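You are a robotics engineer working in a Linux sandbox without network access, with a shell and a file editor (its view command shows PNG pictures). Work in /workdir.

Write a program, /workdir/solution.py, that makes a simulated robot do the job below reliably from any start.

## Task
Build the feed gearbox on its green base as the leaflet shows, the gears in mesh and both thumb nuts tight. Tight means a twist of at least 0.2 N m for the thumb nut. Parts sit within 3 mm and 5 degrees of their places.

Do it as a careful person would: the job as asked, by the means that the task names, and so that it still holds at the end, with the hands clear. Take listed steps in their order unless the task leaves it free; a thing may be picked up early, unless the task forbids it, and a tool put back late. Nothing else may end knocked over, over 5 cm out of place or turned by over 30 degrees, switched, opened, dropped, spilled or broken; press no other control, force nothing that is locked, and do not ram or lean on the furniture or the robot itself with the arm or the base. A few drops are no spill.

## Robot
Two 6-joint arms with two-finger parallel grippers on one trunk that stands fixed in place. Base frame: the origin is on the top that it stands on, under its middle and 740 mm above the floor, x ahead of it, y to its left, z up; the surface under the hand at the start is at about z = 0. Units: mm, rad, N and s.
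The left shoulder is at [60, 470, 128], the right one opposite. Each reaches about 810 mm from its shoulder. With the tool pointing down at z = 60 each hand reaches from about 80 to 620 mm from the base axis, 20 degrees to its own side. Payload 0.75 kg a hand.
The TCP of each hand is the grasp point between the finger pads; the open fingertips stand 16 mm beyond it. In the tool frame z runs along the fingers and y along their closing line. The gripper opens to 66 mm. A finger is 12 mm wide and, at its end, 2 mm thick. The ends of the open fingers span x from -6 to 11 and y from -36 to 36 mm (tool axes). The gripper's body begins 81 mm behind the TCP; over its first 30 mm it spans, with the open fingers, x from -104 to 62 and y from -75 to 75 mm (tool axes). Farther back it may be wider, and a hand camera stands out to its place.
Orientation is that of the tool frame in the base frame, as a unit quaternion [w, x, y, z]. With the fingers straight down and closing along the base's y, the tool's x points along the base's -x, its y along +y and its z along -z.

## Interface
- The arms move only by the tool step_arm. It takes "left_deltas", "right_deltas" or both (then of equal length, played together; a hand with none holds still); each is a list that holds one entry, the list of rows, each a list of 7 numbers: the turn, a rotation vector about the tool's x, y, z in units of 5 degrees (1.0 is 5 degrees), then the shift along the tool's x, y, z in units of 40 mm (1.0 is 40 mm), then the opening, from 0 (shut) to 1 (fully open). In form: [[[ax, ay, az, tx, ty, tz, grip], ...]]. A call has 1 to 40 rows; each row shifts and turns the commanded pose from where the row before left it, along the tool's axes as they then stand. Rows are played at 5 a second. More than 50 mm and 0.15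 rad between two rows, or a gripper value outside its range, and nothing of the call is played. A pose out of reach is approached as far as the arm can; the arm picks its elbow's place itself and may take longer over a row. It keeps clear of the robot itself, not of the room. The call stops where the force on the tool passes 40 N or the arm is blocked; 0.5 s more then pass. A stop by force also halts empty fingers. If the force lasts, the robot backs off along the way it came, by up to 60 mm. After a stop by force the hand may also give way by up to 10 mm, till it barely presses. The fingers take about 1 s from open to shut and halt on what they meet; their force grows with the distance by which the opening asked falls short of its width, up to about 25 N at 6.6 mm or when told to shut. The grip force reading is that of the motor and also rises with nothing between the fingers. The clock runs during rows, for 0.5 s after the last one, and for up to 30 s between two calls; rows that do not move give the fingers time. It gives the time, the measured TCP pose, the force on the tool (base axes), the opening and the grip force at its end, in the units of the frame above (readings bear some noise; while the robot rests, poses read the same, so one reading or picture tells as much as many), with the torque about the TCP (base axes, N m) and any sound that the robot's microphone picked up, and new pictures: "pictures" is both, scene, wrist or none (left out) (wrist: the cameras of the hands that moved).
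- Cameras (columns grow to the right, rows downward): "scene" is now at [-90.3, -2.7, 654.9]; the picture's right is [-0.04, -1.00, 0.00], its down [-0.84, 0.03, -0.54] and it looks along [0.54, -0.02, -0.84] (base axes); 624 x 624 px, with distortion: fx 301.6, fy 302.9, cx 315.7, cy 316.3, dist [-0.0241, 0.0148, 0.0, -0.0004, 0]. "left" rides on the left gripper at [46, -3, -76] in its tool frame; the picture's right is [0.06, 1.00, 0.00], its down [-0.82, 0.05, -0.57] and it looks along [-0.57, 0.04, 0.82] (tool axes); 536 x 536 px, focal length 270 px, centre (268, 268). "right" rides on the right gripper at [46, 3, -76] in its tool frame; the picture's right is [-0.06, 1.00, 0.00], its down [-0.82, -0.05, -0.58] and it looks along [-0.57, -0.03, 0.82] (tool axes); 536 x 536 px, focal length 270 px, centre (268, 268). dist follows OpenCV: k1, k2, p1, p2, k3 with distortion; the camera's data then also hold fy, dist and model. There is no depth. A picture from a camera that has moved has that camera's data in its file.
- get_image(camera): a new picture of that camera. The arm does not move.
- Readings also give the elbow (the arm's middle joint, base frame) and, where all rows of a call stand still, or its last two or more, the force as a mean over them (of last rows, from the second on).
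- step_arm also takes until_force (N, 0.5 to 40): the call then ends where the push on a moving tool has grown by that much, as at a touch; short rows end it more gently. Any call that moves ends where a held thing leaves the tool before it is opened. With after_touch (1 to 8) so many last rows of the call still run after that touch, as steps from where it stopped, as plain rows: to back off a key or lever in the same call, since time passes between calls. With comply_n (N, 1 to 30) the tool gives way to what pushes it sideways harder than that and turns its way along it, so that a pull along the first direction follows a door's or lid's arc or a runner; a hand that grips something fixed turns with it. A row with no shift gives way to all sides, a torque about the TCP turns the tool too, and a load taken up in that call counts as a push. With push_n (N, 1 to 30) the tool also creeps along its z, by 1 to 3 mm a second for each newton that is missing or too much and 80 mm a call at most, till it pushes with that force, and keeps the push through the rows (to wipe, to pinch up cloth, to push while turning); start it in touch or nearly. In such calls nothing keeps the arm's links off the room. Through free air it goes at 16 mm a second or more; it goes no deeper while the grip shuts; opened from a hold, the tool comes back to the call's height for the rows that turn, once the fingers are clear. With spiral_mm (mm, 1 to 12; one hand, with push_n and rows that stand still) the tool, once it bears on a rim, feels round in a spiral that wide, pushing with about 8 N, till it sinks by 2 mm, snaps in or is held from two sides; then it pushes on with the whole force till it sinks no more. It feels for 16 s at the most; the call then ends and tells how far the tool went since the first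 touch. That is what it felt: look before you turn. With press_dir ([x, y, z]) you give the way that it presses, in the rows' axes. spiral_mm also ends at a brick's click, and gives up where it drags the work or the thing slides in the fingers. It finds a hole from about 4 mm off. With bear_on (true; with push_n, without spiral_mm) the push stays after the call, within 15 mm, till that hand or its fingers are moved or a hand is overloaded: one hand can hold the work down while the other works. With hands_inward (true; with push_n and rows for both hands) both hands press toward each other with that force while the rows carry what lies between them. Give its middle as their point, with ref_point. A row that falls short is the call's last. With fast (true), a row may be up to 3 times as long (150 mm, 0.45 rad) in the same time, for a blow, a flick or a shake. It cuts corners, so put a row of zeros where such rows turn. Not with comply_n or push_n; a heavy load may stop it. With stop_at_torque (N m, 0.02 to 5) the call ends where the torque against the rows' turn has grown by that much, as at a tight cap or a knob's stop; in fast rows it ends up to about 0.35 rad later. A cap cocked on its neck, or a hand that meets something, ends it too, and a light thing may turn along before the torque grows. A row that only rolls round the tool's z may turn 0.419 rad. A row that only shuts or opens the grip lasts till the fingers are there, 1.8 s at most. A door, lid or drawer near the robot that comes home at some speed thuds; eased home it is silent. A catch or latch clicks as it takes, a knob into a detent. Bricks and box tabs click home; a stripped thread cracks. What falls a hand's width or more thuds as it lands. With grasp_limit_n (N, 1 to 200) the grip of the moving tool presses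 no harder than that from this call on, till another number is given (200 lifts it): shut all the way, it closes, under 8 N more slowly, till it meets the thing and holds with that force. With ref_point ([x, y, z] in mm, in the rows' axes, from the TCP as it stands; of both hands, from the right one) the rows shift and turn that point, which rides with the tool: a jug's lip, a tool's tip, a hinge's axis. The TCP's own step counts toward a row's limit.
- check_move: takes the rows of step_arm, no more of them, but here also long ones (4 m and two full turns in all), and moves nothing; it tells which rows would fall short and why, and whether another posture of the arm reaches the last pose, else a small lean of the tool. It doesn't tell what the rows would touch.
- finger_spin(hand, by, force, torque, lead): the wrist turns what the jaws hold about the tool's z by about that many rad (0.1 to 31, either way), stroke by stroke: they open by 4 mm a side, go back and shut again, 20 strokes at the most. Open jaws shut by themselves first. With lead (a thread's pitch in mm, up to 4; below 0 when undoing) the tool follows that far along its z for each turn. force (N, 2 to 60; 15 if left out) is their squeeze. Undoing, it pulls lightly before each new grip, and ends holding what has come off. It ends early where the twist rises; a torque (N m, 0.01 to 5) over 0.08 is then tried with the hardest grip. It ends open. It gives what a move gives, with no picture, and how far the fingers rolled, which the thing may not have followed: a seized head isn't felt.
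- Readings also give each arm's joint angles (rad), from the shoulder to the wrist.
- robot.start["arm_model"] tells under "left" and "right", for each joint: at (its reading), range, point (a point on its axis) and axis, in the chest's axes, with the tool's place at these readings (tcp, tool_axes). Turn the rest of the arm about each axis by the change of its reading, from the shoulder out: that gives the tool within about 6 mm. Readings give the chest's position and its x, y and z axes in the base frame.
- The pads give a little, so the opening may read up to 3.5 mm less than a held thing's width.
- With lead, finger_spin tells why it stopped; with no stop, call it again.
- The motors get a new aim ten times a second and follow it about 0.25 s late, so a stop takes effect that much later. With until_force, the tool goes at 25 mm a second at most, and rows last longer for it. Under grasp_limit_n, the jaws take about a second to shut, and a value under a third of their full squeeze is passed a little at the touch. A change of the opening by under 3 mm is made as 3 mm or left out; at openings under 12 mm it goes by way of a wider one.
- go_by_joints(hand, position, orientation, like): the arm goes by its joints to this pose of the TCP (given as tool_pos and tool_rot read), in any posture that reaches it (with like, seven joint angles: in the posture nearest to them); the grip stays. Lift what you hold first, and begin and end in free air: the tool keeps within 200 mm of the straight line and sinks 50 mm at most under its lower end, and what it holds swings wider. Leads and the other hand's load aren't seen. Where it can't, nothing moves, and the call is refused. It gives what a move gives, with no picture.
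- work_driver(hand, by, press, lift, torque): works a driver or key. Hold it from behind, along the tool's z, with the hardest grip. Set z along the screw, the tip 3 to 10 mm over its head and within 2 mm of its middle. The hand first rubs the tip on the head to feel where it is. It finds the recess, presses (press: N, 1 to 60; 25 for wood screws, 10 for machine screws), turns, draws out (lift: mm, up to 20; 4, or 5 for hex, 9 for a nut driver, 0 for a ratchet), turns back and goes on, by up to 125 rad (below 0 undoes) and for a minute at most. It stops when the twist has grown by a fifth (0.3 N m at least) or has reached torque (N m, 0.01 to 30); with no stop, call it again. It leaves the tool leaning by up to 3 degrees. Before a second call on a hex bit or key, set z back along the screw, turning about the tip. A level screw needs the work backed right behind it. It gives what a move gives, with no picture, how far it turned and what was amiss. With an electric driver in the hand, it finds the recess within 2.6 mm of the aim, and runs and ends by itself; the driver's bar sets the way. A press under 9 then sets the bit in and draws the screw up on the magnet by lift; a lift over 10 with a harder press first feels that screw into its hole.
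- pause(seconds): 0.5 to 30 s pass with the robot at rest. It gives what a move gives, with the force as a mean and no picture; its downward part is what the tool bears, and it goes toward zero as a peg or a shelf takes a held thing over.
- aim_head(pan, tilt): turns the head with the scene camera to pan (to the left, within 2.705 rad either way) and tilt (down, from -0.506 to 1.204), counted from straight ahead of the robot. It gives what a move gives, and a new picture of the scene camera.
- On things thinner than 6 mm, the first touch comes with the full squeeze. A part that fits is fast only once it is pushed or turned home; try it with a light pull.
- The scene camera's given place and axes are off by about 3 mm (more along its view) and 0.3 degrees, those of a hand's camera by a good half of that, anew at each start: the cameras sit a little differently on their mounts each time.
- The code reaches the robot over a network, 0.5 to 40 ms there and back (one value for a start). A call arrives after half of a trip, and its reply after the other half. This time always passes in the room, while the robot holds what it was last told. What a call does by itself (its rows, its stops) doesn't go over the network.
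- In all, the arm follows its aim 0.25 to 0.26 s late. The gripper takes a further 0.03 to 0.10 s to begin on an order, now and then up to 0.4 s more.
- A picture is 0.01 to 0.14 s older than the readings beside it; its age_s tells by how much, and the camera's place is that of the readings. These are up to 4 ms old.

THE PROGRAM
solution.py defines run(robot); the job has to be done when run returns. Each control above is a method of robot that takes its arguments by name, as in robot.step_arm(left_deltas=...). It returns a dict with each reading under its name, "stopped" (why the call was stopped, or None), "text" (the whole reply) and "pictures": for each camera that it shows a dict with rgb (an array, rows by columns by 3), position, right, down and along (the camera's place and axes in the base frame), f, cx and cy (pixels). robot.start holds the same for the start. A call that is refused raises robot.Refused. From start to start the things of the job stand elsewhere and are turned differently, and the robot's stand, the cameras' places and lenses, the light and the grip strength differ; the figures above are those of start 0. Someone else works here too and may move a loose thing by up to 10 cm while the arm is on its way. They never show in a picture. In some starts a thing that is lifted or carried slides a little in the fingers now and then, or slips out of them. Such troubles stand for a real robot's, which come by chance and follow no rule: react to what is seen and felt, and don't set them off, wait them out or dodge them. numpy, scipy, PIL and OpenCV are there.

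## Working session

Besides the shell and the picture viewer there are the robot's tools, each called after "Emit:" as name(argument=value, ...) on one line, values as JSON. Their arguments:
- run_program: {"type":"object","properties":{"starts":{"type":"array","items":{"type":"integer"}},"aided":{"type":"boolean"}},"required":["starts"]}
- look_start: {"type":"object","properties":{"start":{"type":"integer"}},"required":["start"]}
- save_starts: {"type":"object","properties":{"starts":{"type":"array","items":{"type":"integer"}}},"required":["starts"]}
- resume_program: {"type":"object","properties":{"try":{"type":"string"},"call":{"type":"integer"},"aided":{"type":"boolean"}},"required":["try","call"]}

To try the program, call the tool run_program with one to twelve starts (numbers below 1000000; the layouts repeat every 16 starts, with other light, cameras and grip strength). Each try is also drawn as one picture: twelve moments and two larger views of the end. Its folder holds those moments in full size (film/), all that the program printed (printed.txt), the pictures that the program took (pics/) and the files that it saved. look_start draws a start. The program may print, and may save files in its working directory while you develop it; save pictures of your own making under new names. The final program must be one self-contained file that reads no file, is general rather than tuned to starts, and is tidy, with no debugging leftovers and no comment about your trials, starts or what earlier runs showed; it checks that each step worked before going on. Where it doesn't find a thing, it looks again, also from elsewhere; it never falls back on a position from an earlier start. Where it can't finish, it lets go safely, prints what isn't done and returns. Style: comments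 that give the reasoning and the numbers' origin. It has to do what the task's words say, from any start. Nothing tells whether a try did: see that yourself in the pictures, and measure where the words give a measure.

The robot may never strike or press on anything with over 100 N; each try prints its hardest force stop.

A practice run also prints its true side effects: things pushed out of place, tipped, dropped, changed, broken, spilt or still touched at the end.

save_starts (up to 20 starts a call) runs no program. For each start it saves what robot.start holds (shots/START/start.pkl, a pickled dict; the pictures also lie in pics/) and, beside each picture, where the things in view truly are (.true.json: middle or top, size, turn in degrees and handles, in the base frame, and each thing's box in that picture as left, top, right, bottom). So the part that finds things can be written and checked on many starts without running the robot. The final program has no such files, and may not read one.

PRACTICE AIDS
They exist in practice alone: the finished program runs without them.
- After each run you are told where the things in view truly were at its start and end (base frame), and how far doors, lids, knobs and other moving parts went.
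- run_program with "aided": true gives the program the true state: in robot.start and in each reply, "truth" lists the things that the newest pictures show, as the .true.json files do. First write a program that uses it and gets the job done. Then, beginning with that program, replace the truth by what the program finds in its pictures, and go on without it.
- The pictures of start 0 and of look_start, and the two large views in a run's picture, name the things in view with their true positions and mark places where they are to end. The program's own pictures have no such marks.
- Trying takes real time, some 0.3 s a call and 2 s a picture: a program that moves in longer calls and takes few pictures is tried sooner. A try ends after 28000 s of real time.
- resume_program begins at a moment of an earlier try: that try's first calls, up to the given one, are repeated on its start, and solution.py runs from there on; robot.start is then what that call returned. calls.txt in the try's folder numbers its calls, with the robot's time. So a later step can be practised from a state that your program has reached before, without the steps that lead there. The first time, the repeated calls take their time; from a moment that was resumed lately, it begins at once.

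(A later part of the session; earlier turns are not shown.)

Emit:
run_program(starts=[1048,1049,1050,1051,1052,1053,1054,1055,1056,1057,1058,1059])

```text
start 1048: the program ran to its end; ended at 1226 s after 411 calls; force stops 0; side effects: none; picture: runs/057_start1048/film.png
truly, at the start (base frame, mm): gear shaft middle [160.0, 317.0, 38.0], turned -78.0 degrees; flanged bush middle [97.0, 304.0, 30.0], turned -78.0 degrees; gear shaft middle [172.0, 263.0, 38.0], turned -78.0 degrees; flanged bush middle [109.0, 249.0, 30.0], turned -78.0 degrees; gear shaft middle [184.0, 208.0, 38.0], turned -78.0 degrees; flanged bush middle [121.0, 194.0, 30.0], turned -78.0 degrees; small pinion middle [26.0, -252.0, 13.0], turned -87.0 degrees; double gear middle [107.0, -42.0, 13.0], turned 5.0 degrees; spacer collar middle [286.0, -149.0, 17.0], turned -118.0 degrees; output gear middle [396.0, -212.0, 6.0], turned -129.0 degrees; bearing plate middle [355.0, 65.0, 25.0], turned -96.0 degrees; thumb nut middle [372.0, -128.0, 9.0], turned 41.0 degrees; thumb nut middle [388.0, -289.0, 9.0], turned 99.0 degrees; plate rest middle [355.0, 65.0, 10.0], turned -96.0 degrees; gear board middle [238.0, -252.0, 5.0], turned -91.0 degrees; gearbox base middle [230.0, 0.0, 35.0], turned -90.0 degrees
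truly, at the end (base frame, mm): flanged bush middle [230.0, -40.0, 59.0], turned 22.0 degrees; gear shaft middle [230.0, 40.0, 40.0], turned -87.0 degrees; flanged bush middle [230.0, 41.0, 59.0], turned -75.0 degrees; flanged bush middle [230.0, 0.0, 59.0], turned -75.0 degrees; small pinion middle [230.0, 40.0, 35.0], turned -110.0 degrees; double gear middle [230.0, 0.0, 35.0], turned -37.0 degrees; output gear middle [230.0, -40.0, 42.0], turned -91.0 degrees; bearing plate middle [230.0, 0.0, 54.0], turned -90.0 degrees; thumb nut middle [230.0, 92.0, 68.0], turned 84.0 degrees; thumb nut middle [230.0, -92.0, 68.0], turned -107.0 degrees; gear board middle [238.0, -252.0, 5.0], turned -91.0 degrees; shaft board middle [140.0, 257.0, 10.0], turned -77.0 degrees
The gearbox is built, with both nuts tight.

start 1049: the program ran to its end; ended at 1208 s after 425 calls; force stops 0; side effects: none; picture: runs/057_start1049/film.png
truly, at the start (base frame, mm): gear shaft middle [173.0, 337.0, 38.0], turned -91.0 degrees; flanged bush middle [109.0, 338.0, 30.0], turned -91.0 degrees; gear shaft middle [172.0, 281.0, 38.0], turned -91.0 degrees; flanged bush middle [108.0, 282.0, 30.0], turned -91.0 degrees; gear shaft middle [171.0, 225.0, 38.0], turned -91.0 degrees; flanged bush middle [107.0, 226.0, 30.0], turned -91.0 degrees; small pinion middle [391.0, -90.0, 13.0], turned -51.0 degrees; double gear middle [187.0, -130.0, 22.0], turned 139.0 degrees; spacer collar middle [436.0, -231.0, 7.0], turned -123.0 degrees; output gear middle [107.0, -261.0, 6.0], turned -5.0 degrees; bearing plate middle [359.0, 68.0, 25.0], turned -69.0 degrees; thumb nut middle [168.0, -276.0, 9.0], turned 13.0 degrees; thumb nut middle [403.0, -154.0, 9.0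], turned -46.0 degrees; gear board middle [269.0, -198.0, 5.0], turned -90.0 degrees; plate rest middle [359.0, 68.0, 10.0], turned -69.0 degrees; gearbox base middle [230.0, 50.0, 35.0], turned -90.0 degrees
truly, at the end (base frame, mm): gear shaft middle [230.0, 9.0, 40.0], turned -105.0 degrees; flanged bush middle [230.0, 9.0, 59.0], turned -149.0 degrees; gear shaft middle [230.0, 90.0, 40.0], turned -90.0 degrees; flanged bush middle [230.0, 90.0, 59.0], turned -75.0 degrees; gear shaft middle [230.0, 50.0, 40.0], turned -91.0 degrees; flanged bush middle [230.0, 50.0, 59.0], turned -75.0 degrees; small pinion middle [230.0, 90.0, 35.0], turned -21.0 degrees; double gear middle [231.0, 50.0, 35.0], turned 39.0 degrees; output gear middle [230.0, 9.0, 42.0], turned -8.0 degrees; bearing plate middle [230.0, 49.0, 54.0], turned -90.0 degrees; thumb nut middle [230.0, -42.0, 68.0], turned 146.0 degrees; thumb nut middle [231.0, 142.0, 68.0], turned 19.0 degrees; shaft board middle [140.0, 282.0, 10.0], turned -90.0 degrees; gear board middle [269.0, -198.0, 5.0], turned -90.0 degrees
The gearbox is built, with both nuts tight.

start 1050: the program ran to its end; ended at 1197 s after 408 calls; force stops 0; side effects: none; picture: runs/057_start1050/film.png
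truly, at the start (base frame, mm): gear shaft middle [350.0, 284.0, 38.0], turned -77.0 degrees; flanged bush middle [288.0, 269.0, 30.0], turned -77.0 degrees; gear shaft middle [363.0, 229.0, 38.0], turned -77.0 degrees; flanged bush middle [301.0, 215.0, 30.0], turned -77.0 degrees; gear shaft middle [376.0, 174.0, 38.0], turned -77.0 degrees; flanged bush middle [313.0, 160.0, 30.0], turned -77.0 degrees; small pinion middle [91.0, -264.0, 13.0], turned 85.0 degrees; double gear middle [82.0, -169.0, 13.0], turned 78.0 degrees; spacer collar middle [96.0, -44.0, 7.0], turned 18.0 degrees; output gear middle [174.0, -341.0, 13.0], turned 134.0 degrees; bearing plate middle [375.0, -2.0, 25.0], turned -101.0 degrees; thumb nut middle [419.0, -249.0, 9.0], turned 145.0 degrees; thumb nut middle [460.0, -387.0, 9.0], turned -153.0 degrees; gearbox base middle [230.0, 0.0, 35.0], turned -90.0 degrees; plate rest middle [375.0, -2.0, 10.0], turned -101.0 degrees; gear board middle [260.0, -250.0, 5.0], turned -90.0 degrees
truly, at the end (base frame, mm): gear shaft middle [230.0, -41.0, 40.0], turned -122.0 degrees; flanged bush middle [230.0, -41.0, 59.0], turned -136.0 degrees; gear shaft middle [231.0, 40.0, 40.0], turned -118.0 degrees; flanged bush middle [231.0, 40.0, 59.0], turned -106.0 degrees; gear shaft middle [230.0, 0.0, 40.0], turned -105.0 degrees; flanged bush middle [230.0, 0.0, 59.0], turned -105.0 degrees; small pinion middle [231.0, 40.0, 35.0], turned 86.0 degrees; double gear middle [230.0, 0.0, 35.0], turned 63.0 degrees; output gear middle [230.0, -41.0, 42.0], turned 118.0 degrees; bearing plate middle [230.0, 0.0, 54.0], turned -91.0 degrees; thumb nut middle [231.0, 92.0, 68.0], turned 145.0 degrees; thumb nut middle [230.0, -92.0, 68.0],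 turned 25.0 degrees; gear board middle [260.0, -250.0, 5.0], turned -90.0 degrees; shaft board middle [332.0, 222.0, 10.0], turned -77.0 degrees
The gearbox is built, with both nuts tight.

start 1051: the program ran to its end; ended at 1238 s after 420 calls; force stops 0; side effects: none; picture: runs/057_start1051/film.png
truly, at the start (base frame, mm): gear shaft middle [280.0, 317.0, 38.0], turned -103.0 degrees; flanged bush middle [217.0, 332.0, 30.0], turned -103.0 degrees; gear shaft middle [267.0, 263.0, 38.0], turned -103.0 degrees; flanged bush middle [205.0, 277.0, 30.0], turned -103.0 degrees; gear shaft middle [254.0, 208.0, 38.0], turned -103.0 degrees; flanged bush middle [192.0, 223.0, 30.0], turned -103.0 degrees; small pinion middle [377.0, -232.0, 13.0], turned 33.0 degrees; double gear middle [51.0, -224.0, 13.0], turned -12.0 degrees; spacer collar middle [35.0, -154.0, 7.0], turned 130.0 degrees; output gear middle [250.0, -275.0, 16.0], turned -99.0 degrees; bearing plate middle [346.0, -6.0, 25.0], turned -83.0 degrees; thumb nut middle [427.0, -317.0, 9.0], turned 115.0 degrees; thumb nut middle [247.0, -414.0, 9.0], turned 48.0 degrees; plate rest middle [346.0, -6.0, 10.0], turned -83.0 degrees; gearbox base middle [230.0, 0.0, 35.0], turned -90.0 degrees; leaflet middle [597.0, -5.0, 133.0], turned -77.0 degrees
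truly, at the end (base frame, mm): gear shaft middle [230.0, -40.0, 40.0], turned -152.0 degrees; flanged bush middle [230.0, -41.0, 59.0], turned -135.0 degrees; gear shaft middle [230.0, 40.0, 40.0], turned -140.0 degrees; flanged bush middle [230.0, 40.0, 59.0], turned -120.0 degrees; gear shaft middle [230.0, 0.0, 40.0], turned -120.0 degrees; flanged bush middle [230.0, 0.0, 59.0], turned -120.0 degrees; small pinion middle [230.0, 40.0, 35.0], turned 71.0 degrees; double gear middle [230.0, 0.0, 35.0], turned -38.0 degrees; output gear middle [230.0, -41.0, 42.0], turned -77.0 degrees; bearing plate middle [230.0, 0.0, 54.0], turned -90.0 degrees; thumb nut middle [230.0, 92.0, 68.0], turned 176.0 degrees; thumb nut middle [230.0, -92.0, 68.0], turned -135.0 degrees; shaft board middle [235.0, 271.0, 10.0], turned -103.0 degrees; gear board middle [260.0, -250.0, 5.0], turned -90.0 degrees
The gearbox is built, with both nuts tight.

start 1052: the program ran to its end; ended at 1184 s after 416 calls; force stops 0; side effects: none; picture: runs/057_start1052/film.png
truly, at the start (base frame, mm): gear shaft middle [271.0, 335.0, 38.0], turned -67.0 degrees; flanged bush middle [212.0, 310.0, 30.0], turned -67.0 degrees; gear shaft middle [293.0, 284.0, 38.0], turned -67.0 degrees; flanged bush middle [234.0, 259.0, 30.0], turned -67.0 degrees; gear shaft middle [315.0, 232.0, 38.0], turned -67.0 degrees; flanged bush middle [256.0, 207.0, 30.0], turned -67.0 degrees; small pinion middle [384.0, -117.0, 13.0], turned -108.0 degrees; double gear middle [265.0, -391.0, 19.0], turned 25.0 degrees; spacer collar middle [279.0, -271.0, 17.0], turned 84.0 degrees; output gear middle [83.0, -306.0, 6.0], turned 106.0 degrees; bearing plate middle [355.0,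 38.0, 25.0], turned -116.0 degrees; thumb nut middle [439.0, -257.0, 9.0], turned 140.0 degrees; thumb nut middle [283.0, -193.0, 19.0], turned -51.0 degrees; gearbox base middle [230.0, 0.0, 35.0], turned -90.0 degrees; gear board middle [316.0, -278.0, 5.0], turned -103.0 degrees; plate rest middle [355.0, 38.0, 10.0], turned -116.0 degrees
truly, at the end (base frame, mm): gear shaft middle [230.0, -41.0, 40.0], turned -105.0 degrees; flanged bush middle [230.0, -41.0, 59.0], turned -90.0 degrees; gear shaft middle [230.0, 40.0, 40.0], turned -106.0 degrees; flanged bush middle [230.0, 40.0, 59.0], turned -89.0 degrees; gear shaft middle [230.0, 0.0, 40.0], turned -106.0 degrees; flanged bush middle [230.0, 0.0, 59.0], turned -89.0 degrees; small pinion middle [230.0, 40.0, 35.0], turned -76.0 degrees; double gear middle [230.0, -1.0, 35.0], turned 14.0 degrees; output gear middle [230.0, -41.0, 42.0], turned 104.0 degrees; bearing plate middle [230.0, 0.0, 54.0], turned -90.0 degrees; thumb nut middle [230.0, -92.0, 68.0], turned -45.0 degrees; thumb nut middle [230.0, 92.0, 68.0], turned -8.0 degrees; gear board middle [316.0, -278.0, 5.0], turned -104.0 degrees; shaft board middle [263.0, 273.0, 10.0], turned -66.0 degrees
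The gearbox is built, with both nuts tight.

start 1053: the program ran to its end; ended at 1217 s after 418 calls; force stops 0; side effects: none; picture: runs/057_start1053/film.png
truly, at the start (base frame, mm): gear shaft middle [304.0, 386.0, 38.0], turned -89.0 degrees; flanged bush middle [240.0, 385.0, 30.0], turned -89.0 degrees; gear shaft middle [305.0, 330.0, 38.0], turned -89.0 degrees; flanged bush middle [241.0, 329.0, 30.0], turned -89.0 degrees; gear shaft middle [306.0, 274.0, 38.0], turned -89.0 degrees; flanged bush middle [242.0, 273.0, 30.0], turned -89.0 degrees; small pinion middle [401.0, -69.0, 13.0], turned -35.0 degrees; double gear middle [406.0, -211.0, 13.0], turned -22.0 degrees; spacer collar middle [25.0, -230.0, 7.0], turned 92.0 degrees; output gear middle [120.0, -113.0, 6.0], turned -58.0 degrees; bearing plate middle [379.0, 109.0, 25.0], turned -79.0 degrees; thumb nut middle [266.0, -237.0, 19.0], turned -62.0 degrees; thumb nut middle [137.0, -317.0, 9.0], turned 114.0 degrees; gear board middle [270.0, -133.0, 5.0], turned -92.0 degrees; shaft board middle [273.0, 330.0, 10.0], turned -89.0 degrees; plate rest middle [379.0, 109.0, 10.0], turned -79.0 degrees
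truly, at the end (base frame, mm): gear shaft middle [230.0, 60.0, 40.0], turned -134.0 degrees; flanged bush middle [230.0, 60.0, 59.0], turned -134.0 degrees; gear shaft middle [231.0, 140.0, 40.0], turned -135.0 degrees; flanged bush middle [231.0, 140.0, 59.0], turned -105.0 degrees; gear shaft middle [230.0, 100.0, 40.0], turned -120.0 degrees; flanged bush middle [230.0, 100.0, 59.0], turned -106.0 degrees; small pinion middle [231.0, 140.0, 35.0], turned -51.0 degrees; double gear middle [230.0, 100.0, 35.0], turned 12.0 degrees; output gear middle [230.0, 60.0, 42.0], turned -63.0 degrees; bearing plate middle [230.0, 100.0, 54.0], turned -91.0 degrees; thumb nut middle [231.0, 192.0, 68.0], turned -15.0 degrees; thumb nut middle [230.0, 8.0, 68.0], turned -73.0 degrees; shaft board middle [272.0, 330.0, 10.0], turned -89.0 degrees; gear board middle [270.0, -133.0, 5.0], turned -92.0 degrees; gearbox base middle [230.0, 100.0, 35.0], turned -90.0 degrees; plate rest middle [379.0, 109.0, 10.0], turned -79.0 degrees
The gearbox is built, with both nuts tight.

start 1054: the program ran to its end; ended at 1428 s after 521 calls; force stops 0; side effects: none; picture: runs/057_start1054/film.png
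truly, at the start (base frame, mm): gear shaft middle [202.0, 223.0, 38.0], turned -94.0 degrees; flanged bush middle [138.0, 226.0, 30.0], turned -94.0 degrees; gear shaft middle [198.0, 167.0, 38.0], turned -94.0 degrees; flanged bush middle [134.0, 171.0, 30.0], turned -94.0 degrees; gear shaft middle [195.0, 111.0, 38.0], turned -94.0 degrees; flanged bush middle [131.0, 115.0, 30.0], turned -94.0 degrees; small pinion middle [473.0, -302.0, 13.0], turned -167.0 degrees; double gear middle [315.0, -353.0, 23.0], turned 49.0 degrees; spacer collar middle [375.0, -266.0, 7.0], turned -129.0 degrees; output gear middle [10.0, -169.0, 6.0], turned -125.0 degrees; bearing plate middle [352.0, -63.0, 25.0], turned -112.0 degrees; thumb nut middle [193.0, -474.0, 9.0], turned 73.0 degrees; thumb nut middle [387.0, -326.0, 9.0], turned 178.0 degrees; plate rest middle [352.0, -63.0, 10.0], turned -112.0 degrees; leaflet middle [573.0, -12.0, 133.0], turned -103.0 degrees; gearbox base middle [230.0, -100.0, 35.0], turned -90.0 degrees
truly, at the end (base frame, mm): gear shaft middle [230.0, -141.0, 40.0], turned -31.0 degrees; flanged bush middle [230.0, -141.0, 59.0], turned 45.0 degrees; gear shaft middle [229.0, -60.0, 40.0], turned -108.0 degrees; flanged bush middle [230.0, -60.0, 59.0], turned 53.0 degrees; gear shaft middle [230.0, -100.0, 40.0], turned -105.0 degrees; flanged bush middle [230.0, -100.0, 59.0], turned -105.0 degrees; double gear middle [230.0, -100.0, 35.0], turned 93.0 degrees; output gear middle [230.0, -141.0, 42.0], turned 130.0 degrees; bearing plate middle [229.0, -100.0, 54.0], turned -90.0 degrees; thumb nut middle [230.0, -192.0, 68.0], turned -101.0 degrees; thumb nut middle [230.0, -8.0, 68.0], turned -5.0 degrees; gear board middle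 [260.0, -350.0, 5.0], turned -90.0 degrees; shaft board middle [166.0, 169.0, 10.0], turned -93.0 degrees; gearbox base middle [230.0, -100.0, 35.0], turned -90.0 degrees
Trouble with the shaft: it slipped out of the fingers.
Trouble with the double gear: it slipped out of the fingers.
Trouble with the plate: it slipped out of the fingers.
Trouble with the nut: the right arm fell short of its goal.
The gearbox is built, with both nuts tight.

start 1055: the program ran to its end; ended at 1232 s after 421 calls; force stops 0; side effects: none; picture: runs/057_start1055/film.png
truly, at the start (base frame, mm): gear shaft middle [322.0, 316.0, 38.0], turned -121.0 degrees; flanged bush middle [267.0, 349.0, 30.0], turned -121.0 degrees; gear shaft middle [293.0, 268.0, 38.0], turned -121.0 degrees; flanged bush middle [238.0, 301.0, 30.0], turned -121.0 degrees; gear shaft middle [264.0, 220.0, 38.0], turned -121.0 degrees; flanged bush middle [209.0, 253.0, 30.0], turned -121.0 degrees; small pinion middle [367.0, 73.0, 13.0], turned -164.0 degrees; double gear middle [322.0, -144.0, 13.0], turned -171.0 degrees; spacer collar middle [236.0, -395.0, 7.0], turned -151.0 degrees; output gear middle [276.0, -258.0, 6.0], turned 160.0 degrees; bearing plate middle [285.0, 41.0, 25.0], turned -91.0 degrees; thumb nut middle [179.0, -195.0, 19.0], turned 95.0 degrees; thumb nut middle [109.0, -140.0, 19.0], turned -8.0 degrees; leaflet middle [527.0, 29.0, 133.0], turned -86.0 degrees; plate rest middle [285.0, 41.0, 10.0], turned -91.0 degrees; shaft board middle [266.0, 285.0, 10.0], turned -121.0 degrees
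truly, at the end (base frame, mm): flanged bush middle [180.0, 9.0, 59.0], turned -164.0 degrees; gear shaft middle [180.0, 90.0, 40.0], turned -151.0 degrees; flanged bush middle [180.0, 90.0, 59.0], turned -162.0 degrees; gear shaft middle [180.0, 50.0, 40.0], turned -150.0 degrees; flanged bush middle [180.0, 50.0, 59.0], turned -135.0 degrees; double gear middle [180.0, 50.0, 35.0], turned -166.0 degrees; output gear middle [180.0, 9.0, 42.0], turned -174.0 degrees; bearing plate middle [180.0, 50.0, 54.0], turned -90.0 degrees; thumb nut middle [180.0, -42.0, 68.0], turned -135.0 degrees; thumb nut middle [180.0, 142.0, 68.0], turned -17.0 degrees; shaft board middle [265.0, 285.0, 10.0], turned -121.0 degrees; gear board middle [128.0, -219.0, 5.0], turned -92.0 degrees
The gearbox is built, with both nuts tight.

start 1056: the program ran to its end; ended at 1375 s after 513 calls; force stops 0; side effects: none; picture: runs/057_start1056/film.png
truly, at the start (base frame, mm): gear shaft middle [275.0, 387.0, 38.0], turned -94.0 degrees; flanged bush middle [212.0, 391.0, 30.0], turned -94.0 degrees; gear shaft middle [271.0, 331.0, 38.0], turned -94.0 degrees; flanged bush middle [207.0, 336.0, 30.0], turned -94.0 degrees; gear shaft middle [267.0, 275.0, 38.0], turned -94.0 degrees; flanged bush middle [203.0, 280.0, 30.0], turned -94.0 degrees; small pinion middle [436.0, -158.0, 13.0], turned 101.0 degrees; double gear middle [312.0, -93.0, 13.0], turned 164.0 degrees; spacer collar middle [338.0, 18.0, 7.0], turned -95.0 degrees; output gear middle [76.0, -319.0, 6.0], turned 130.0 degrees; bearing plate middle [244.0, 114.0, 25.0], turned -93.0 degrees; thumb nut middle [381.0, -123.0, 9.0], turned 14.0 degrees; thumb nut middle [315.0, -220.0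, 9.0], turned 147.0 degrees; leaflet middle [473.0, 192.0, 133.0], turned -89.0 degrees; shaft board middle [239.0, 333.0, 10.0], turned -94.0 degrees; gear board middle [160.0, -150.0, 5.0], turned -90.0 degrees
truly, at the end (base frame, mm): gear shaft middle [129.0, 59.0, 40.0], turned -170.0 degrees; flanged bush middle [129.0, 60.0, 59.0], turned -150.0 degrees; gear shaft middle [130.0, 140.0, 40.0], turned -137.0 degrees; flanged bush middle [130.0, 140.0, 59.0], turned -120.0 degrees; gear shaft middle [129.0, 100.0, 40.0], turned -128.0 degrees; flanged bush middle [129.0, 100.0, 59.0], turned -173.0 degrees; small pinion middle [130.0, 140.0, 35.0], turned 155.0 degrees; double gear middle [129.0, 100.0, 35.0], turned -168.0 degrees; output gear middle [130.0, 59.0, 42.0], turned -19.0 degrees; bearing plate middle [129.0, 100.0, 54.0], turned -90.0 degrees; thumb nut middle [130.0, 192.0, 68.0], turned 135.0 degrees; thumb nut middle [129.0, 8.0, 68.0], turned -138.0 degrees; shaft board middle [239.0, 334.0, 10.0], turned -94.0 degrees; leaflet middle [473.0, 192.0, 133.0], turned -89.0 degrees; gear board middle [160.0, -150.0, 5.0], turned -90.0 degrees; plate rest middle [244.0, 114.0, 10.0], turned -93.0 degrees
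Trouble with the bush: it slipped out of the fingers.
The gearbox is built, with both nuts tight.

start 1057: the program ran to its end; ended at 1244 s after 422 calls; force stops 0; side effects: none; picture: runs/057_start1057/film.png
truly, at the start (base frame, mm): gear shaft middle [120.0, 312.0, 38.0], turned -63.0 degrees; flanged bush middle [64.0, 282.0, 30.0], turned -63.0 degrees; gear shaft middle [146.0, 262.0, 38.0], turned -63.0 degrees; flanged bush middle [89.0, 232.0, 30.0], turned -63.0 degrees; gear shaft middle [172.0, 212.0, 38.0], turned -63.0 degrees; flanged bush middle [115.0, 183.0, 30.0], turned -63.0 degrees; small pinion middle [315.0, -76.0, 13.0], turned 118.0 degrees; double gear middle [87.0, -241.0, 13.0], turned 165.0 degrees; spacer collar middle [201.0, -403.0, 7.0], turned -177.0 degrees; output gear middle [384.0, -289.0, 6.0], turned 33.0 degrees; bearing plate middle [359.0, 88.0, 25.0], turned -113.0 degrees; thumb nut middle [280.0, -209.0, 19.0], turned 171.0 degrees; thumb nut middle [246.0, -318.0, 19.0], turned -70.0 degrees; plate rest middle [359.0, 88.0, 10.0], turned -113.0 degrees; gear board middle [271.0, -253.0, 5.0], turned -92.0 degrees; gearbox base middle [230.0, 0.0, 35.0], turned -90.0 degrees
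truly, at the end (base frame, mm): flanged bush middle [230.0, -41.0, 59.0], turned -44.0 degrees; gear shaft middle [229.0, 40.0, 40.0], turned -62.0 degrees; flanged bush middle [229.0, 40.0, 59.0], turned -59.0 degrees; flanged bush middle [230.0, 0.0, 59.0], turned -59.0 degrees; small pinion middle [229.0, 40.0, 35.0], turned 174.0 degrees; double gear middle [230.0, 0.0, 35.0], turned 142.0 degrees; output gear middle [230.0, -40.0, 42.0], turned 76.0 degrees; bearing plate middle [230.0, 0.0, 54.0], turned -90.0 degrees; thumb nut middle [229.0, 92.0, 68.0], turned -130.0 degrees; thumb nut middle [230.0, -92.0, 68.0], turned 72.0 degrees; gear board middle [271.0, -253.0, 5.0], turned -92.0 degrees; shaft board middle [117.0, 248.0, 10.0], turned -62.0 degrees; plate rest middle [359.0, 88.0, 10.0], turned -113.0 degrees
The gearbox is built, with both nuts tight.

start 1058: the program ran to its end; ended at 1352 s after 465 calls; force stops 0; side effects: none; picture: runs/057_start1058/film.png
truly, at the start (base frame, mm): gear shaft middle [354.0, 368.0, 38.0], turned -125.0 degrees; flanged bush middle [302.0, 405.0, 30.0], turned -125.0 degrees; gear shaft middle [322.0, 323.0, 38.0], turned -125.0 degrees; flanged bush middle [270.0, 359.0, 30.0], turned -125.0 degrees; gear shaft middle [289.0, 277.0, 38.0], turned -125.0 degrees; flanged bush middle [237.0, 314.0, 30.0], turned -125.0 degrees; small pinion middle [161.0, -291.0, 13.0], turned 157.0 degrees; double gear middle [219.0, -125.0, 23.0], turned 91.0 degrees; spacer collar middle [401.0, -142.0, 7.0], turned -88.0 degrees; output gear middle [274.0, -350.0, 6.0], turned -134.0 degrees; bearing plate middle [344.0, 99.0, 25.0], turned -109.0 degrees; thumb nut middle [293.0,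 -158.0, 19.0], turned 174.0 degrees; thumb nut middle [93.0, 25.0, 9.0], turned 27.0 degrees; gear board middle [281.0, -154.0, 5.0], turned -94.0 degrees; gearbox base middle [230.0, 100.0, 35.0], turned -90.0 degrees; plate rest middle [344.0, 99.0, 10.0], turned -109.0 degrees
truly, at the end (base frame, mm): gear shaft middle [230.0, 60.0, 40.0], turned -166.0 degrees; flanged bush middle [230.0, 60.0, 59.0], turned 179.0 degrees; gear shaft middle [231.0, 140.0, 40.0], turned -150.0 degrees; flanged bush middle [231.0, 140.0, 59.0], turned -150.0 degrees; gear shaft middle [230.0, 100.0, 40.0], turned -148.0 degrees; flanged bush middle [230.0, 100.0, 59.0], turned 150.0 degrees; small pinion middle [231.0, 141.0, 35.0], turned 46.0 degrees; double gear middle [230.0, 100.0, 35.0], turned 113.0 degrees; output gear middle [231.0, 60.0, 42.0], turned -88.0 degrees; bearing plate middle [230.0, 100.0, 54.0], turned -90.0 degrees; thumb nut middle [230.0, 8.0, 68.0], turned -45.0 degrees; thumb nut middle [231.0, 192.0, 68.0], turned 37.0 degrees; shaft board middle [295.0, 341.0, 10.0], turned -125.0 degrees; gear board middle [281.0, -154.0, 5.0], turned -94.0 degrees; gearbox base middle [230.0, 100.0, 35.0], turned -90.0 degrees; plate rest middle [344.0, 99.0, 10.0], turned -109.0 degrees
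Trouble with the bush: it slipped out of the fingers.
The gearbox is built, with both nuts tight.

start 1059: the program ran to its end; ended at 1160 s after 400 calls; force stops 0; side effects: none; picture: runs/057_start1059/film.png
truly, at the start (base frame, mm): gear shaft middle [267.0, 330.0, 38.0], turned -59.0 degrees; flanged bush middle [212.0, 297.0, 30.0], turned -59.0 degrees; gear shaft middle [296.0, 282.0, 38.0], turned -59.0 degrees; flanged bush middle [241.0, 249.0, 30.0], turned -59.0 degrees; gear shaft middle [325.0, 234.0, 38.0], turned -59.0 degrees; flanged bush middle [270.0, 201.0, 30.0], turned -59.0 degrees; small pinion middle [140.0, -341.0, 13.0], turned 128.0 degrees; double gear middle [409.0, -342.0, 13.0], turned 121.0 degrees; spacer collar middle [288.0, -288.0, 17.0], turned -6.0 degrees; output gear middle [111.0, -239.0, 6.0], turned 67.0 degrees; bearing plate middle [336.0, -12.0, 25.0], turned -83.0 degrees; thumb nut middle [322.0, -151.0, 19.0], turned 85.0 degrees; thumb nut middle [420.0, -101.0, 9.0], turned -92.0 degrees; gear board middle [256.0, -250.0, 5.0], turned -91.0 degrees; plate rest middle [336.0, -12.0, 10.0], turned -83.0 degrees; gearbox base middle [230.0, 0.0, 35.0], turned -90.0 degrees
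truly, at the end (base frame, mm): gear shaft middle [230.0, -41.0, 40.0], turned -105.0 degrees; flanged bush middle [230.0, -41.0, 59.0], turned -90.0 degrees; gear shaft middle [230.0, 40.0, 40.0], turned -90.0 degrees; flanged bush middle [230.0, 40.0, 59.0], turned -75.0 degrees; gear shaft middle [230.0, 0.0, 40.0], turned -90.0 degrees; flanged bush middle [230.0, 0.0, 59.0], turned -89.0 degrees; small pinion middle [231.0, 40.0, 35.0], turned -133.0 degrees; double gear middle [230.0, 0.0, 35.0], turned 167.0 degrees; output gear middle [230.0, -41.0, 42.0], turned 62.0 degrees; bearing plate middle [230.0, 0.0, 54.0], turned -90.0 degrees; thumb nut middle [230.0, 92.0, 68.0], turned 126.0 degrees; thumb nut middle [230.0, -92.0, 68.0], turned 16.0 degrees; shaft board middle [268.0, 266.0, 10.0], turned -59.0 degrees; gear board middle [256.0, -250.0, 5.0], turned -91.0 degrees
The gearbox is built, with both nuts tight.
```

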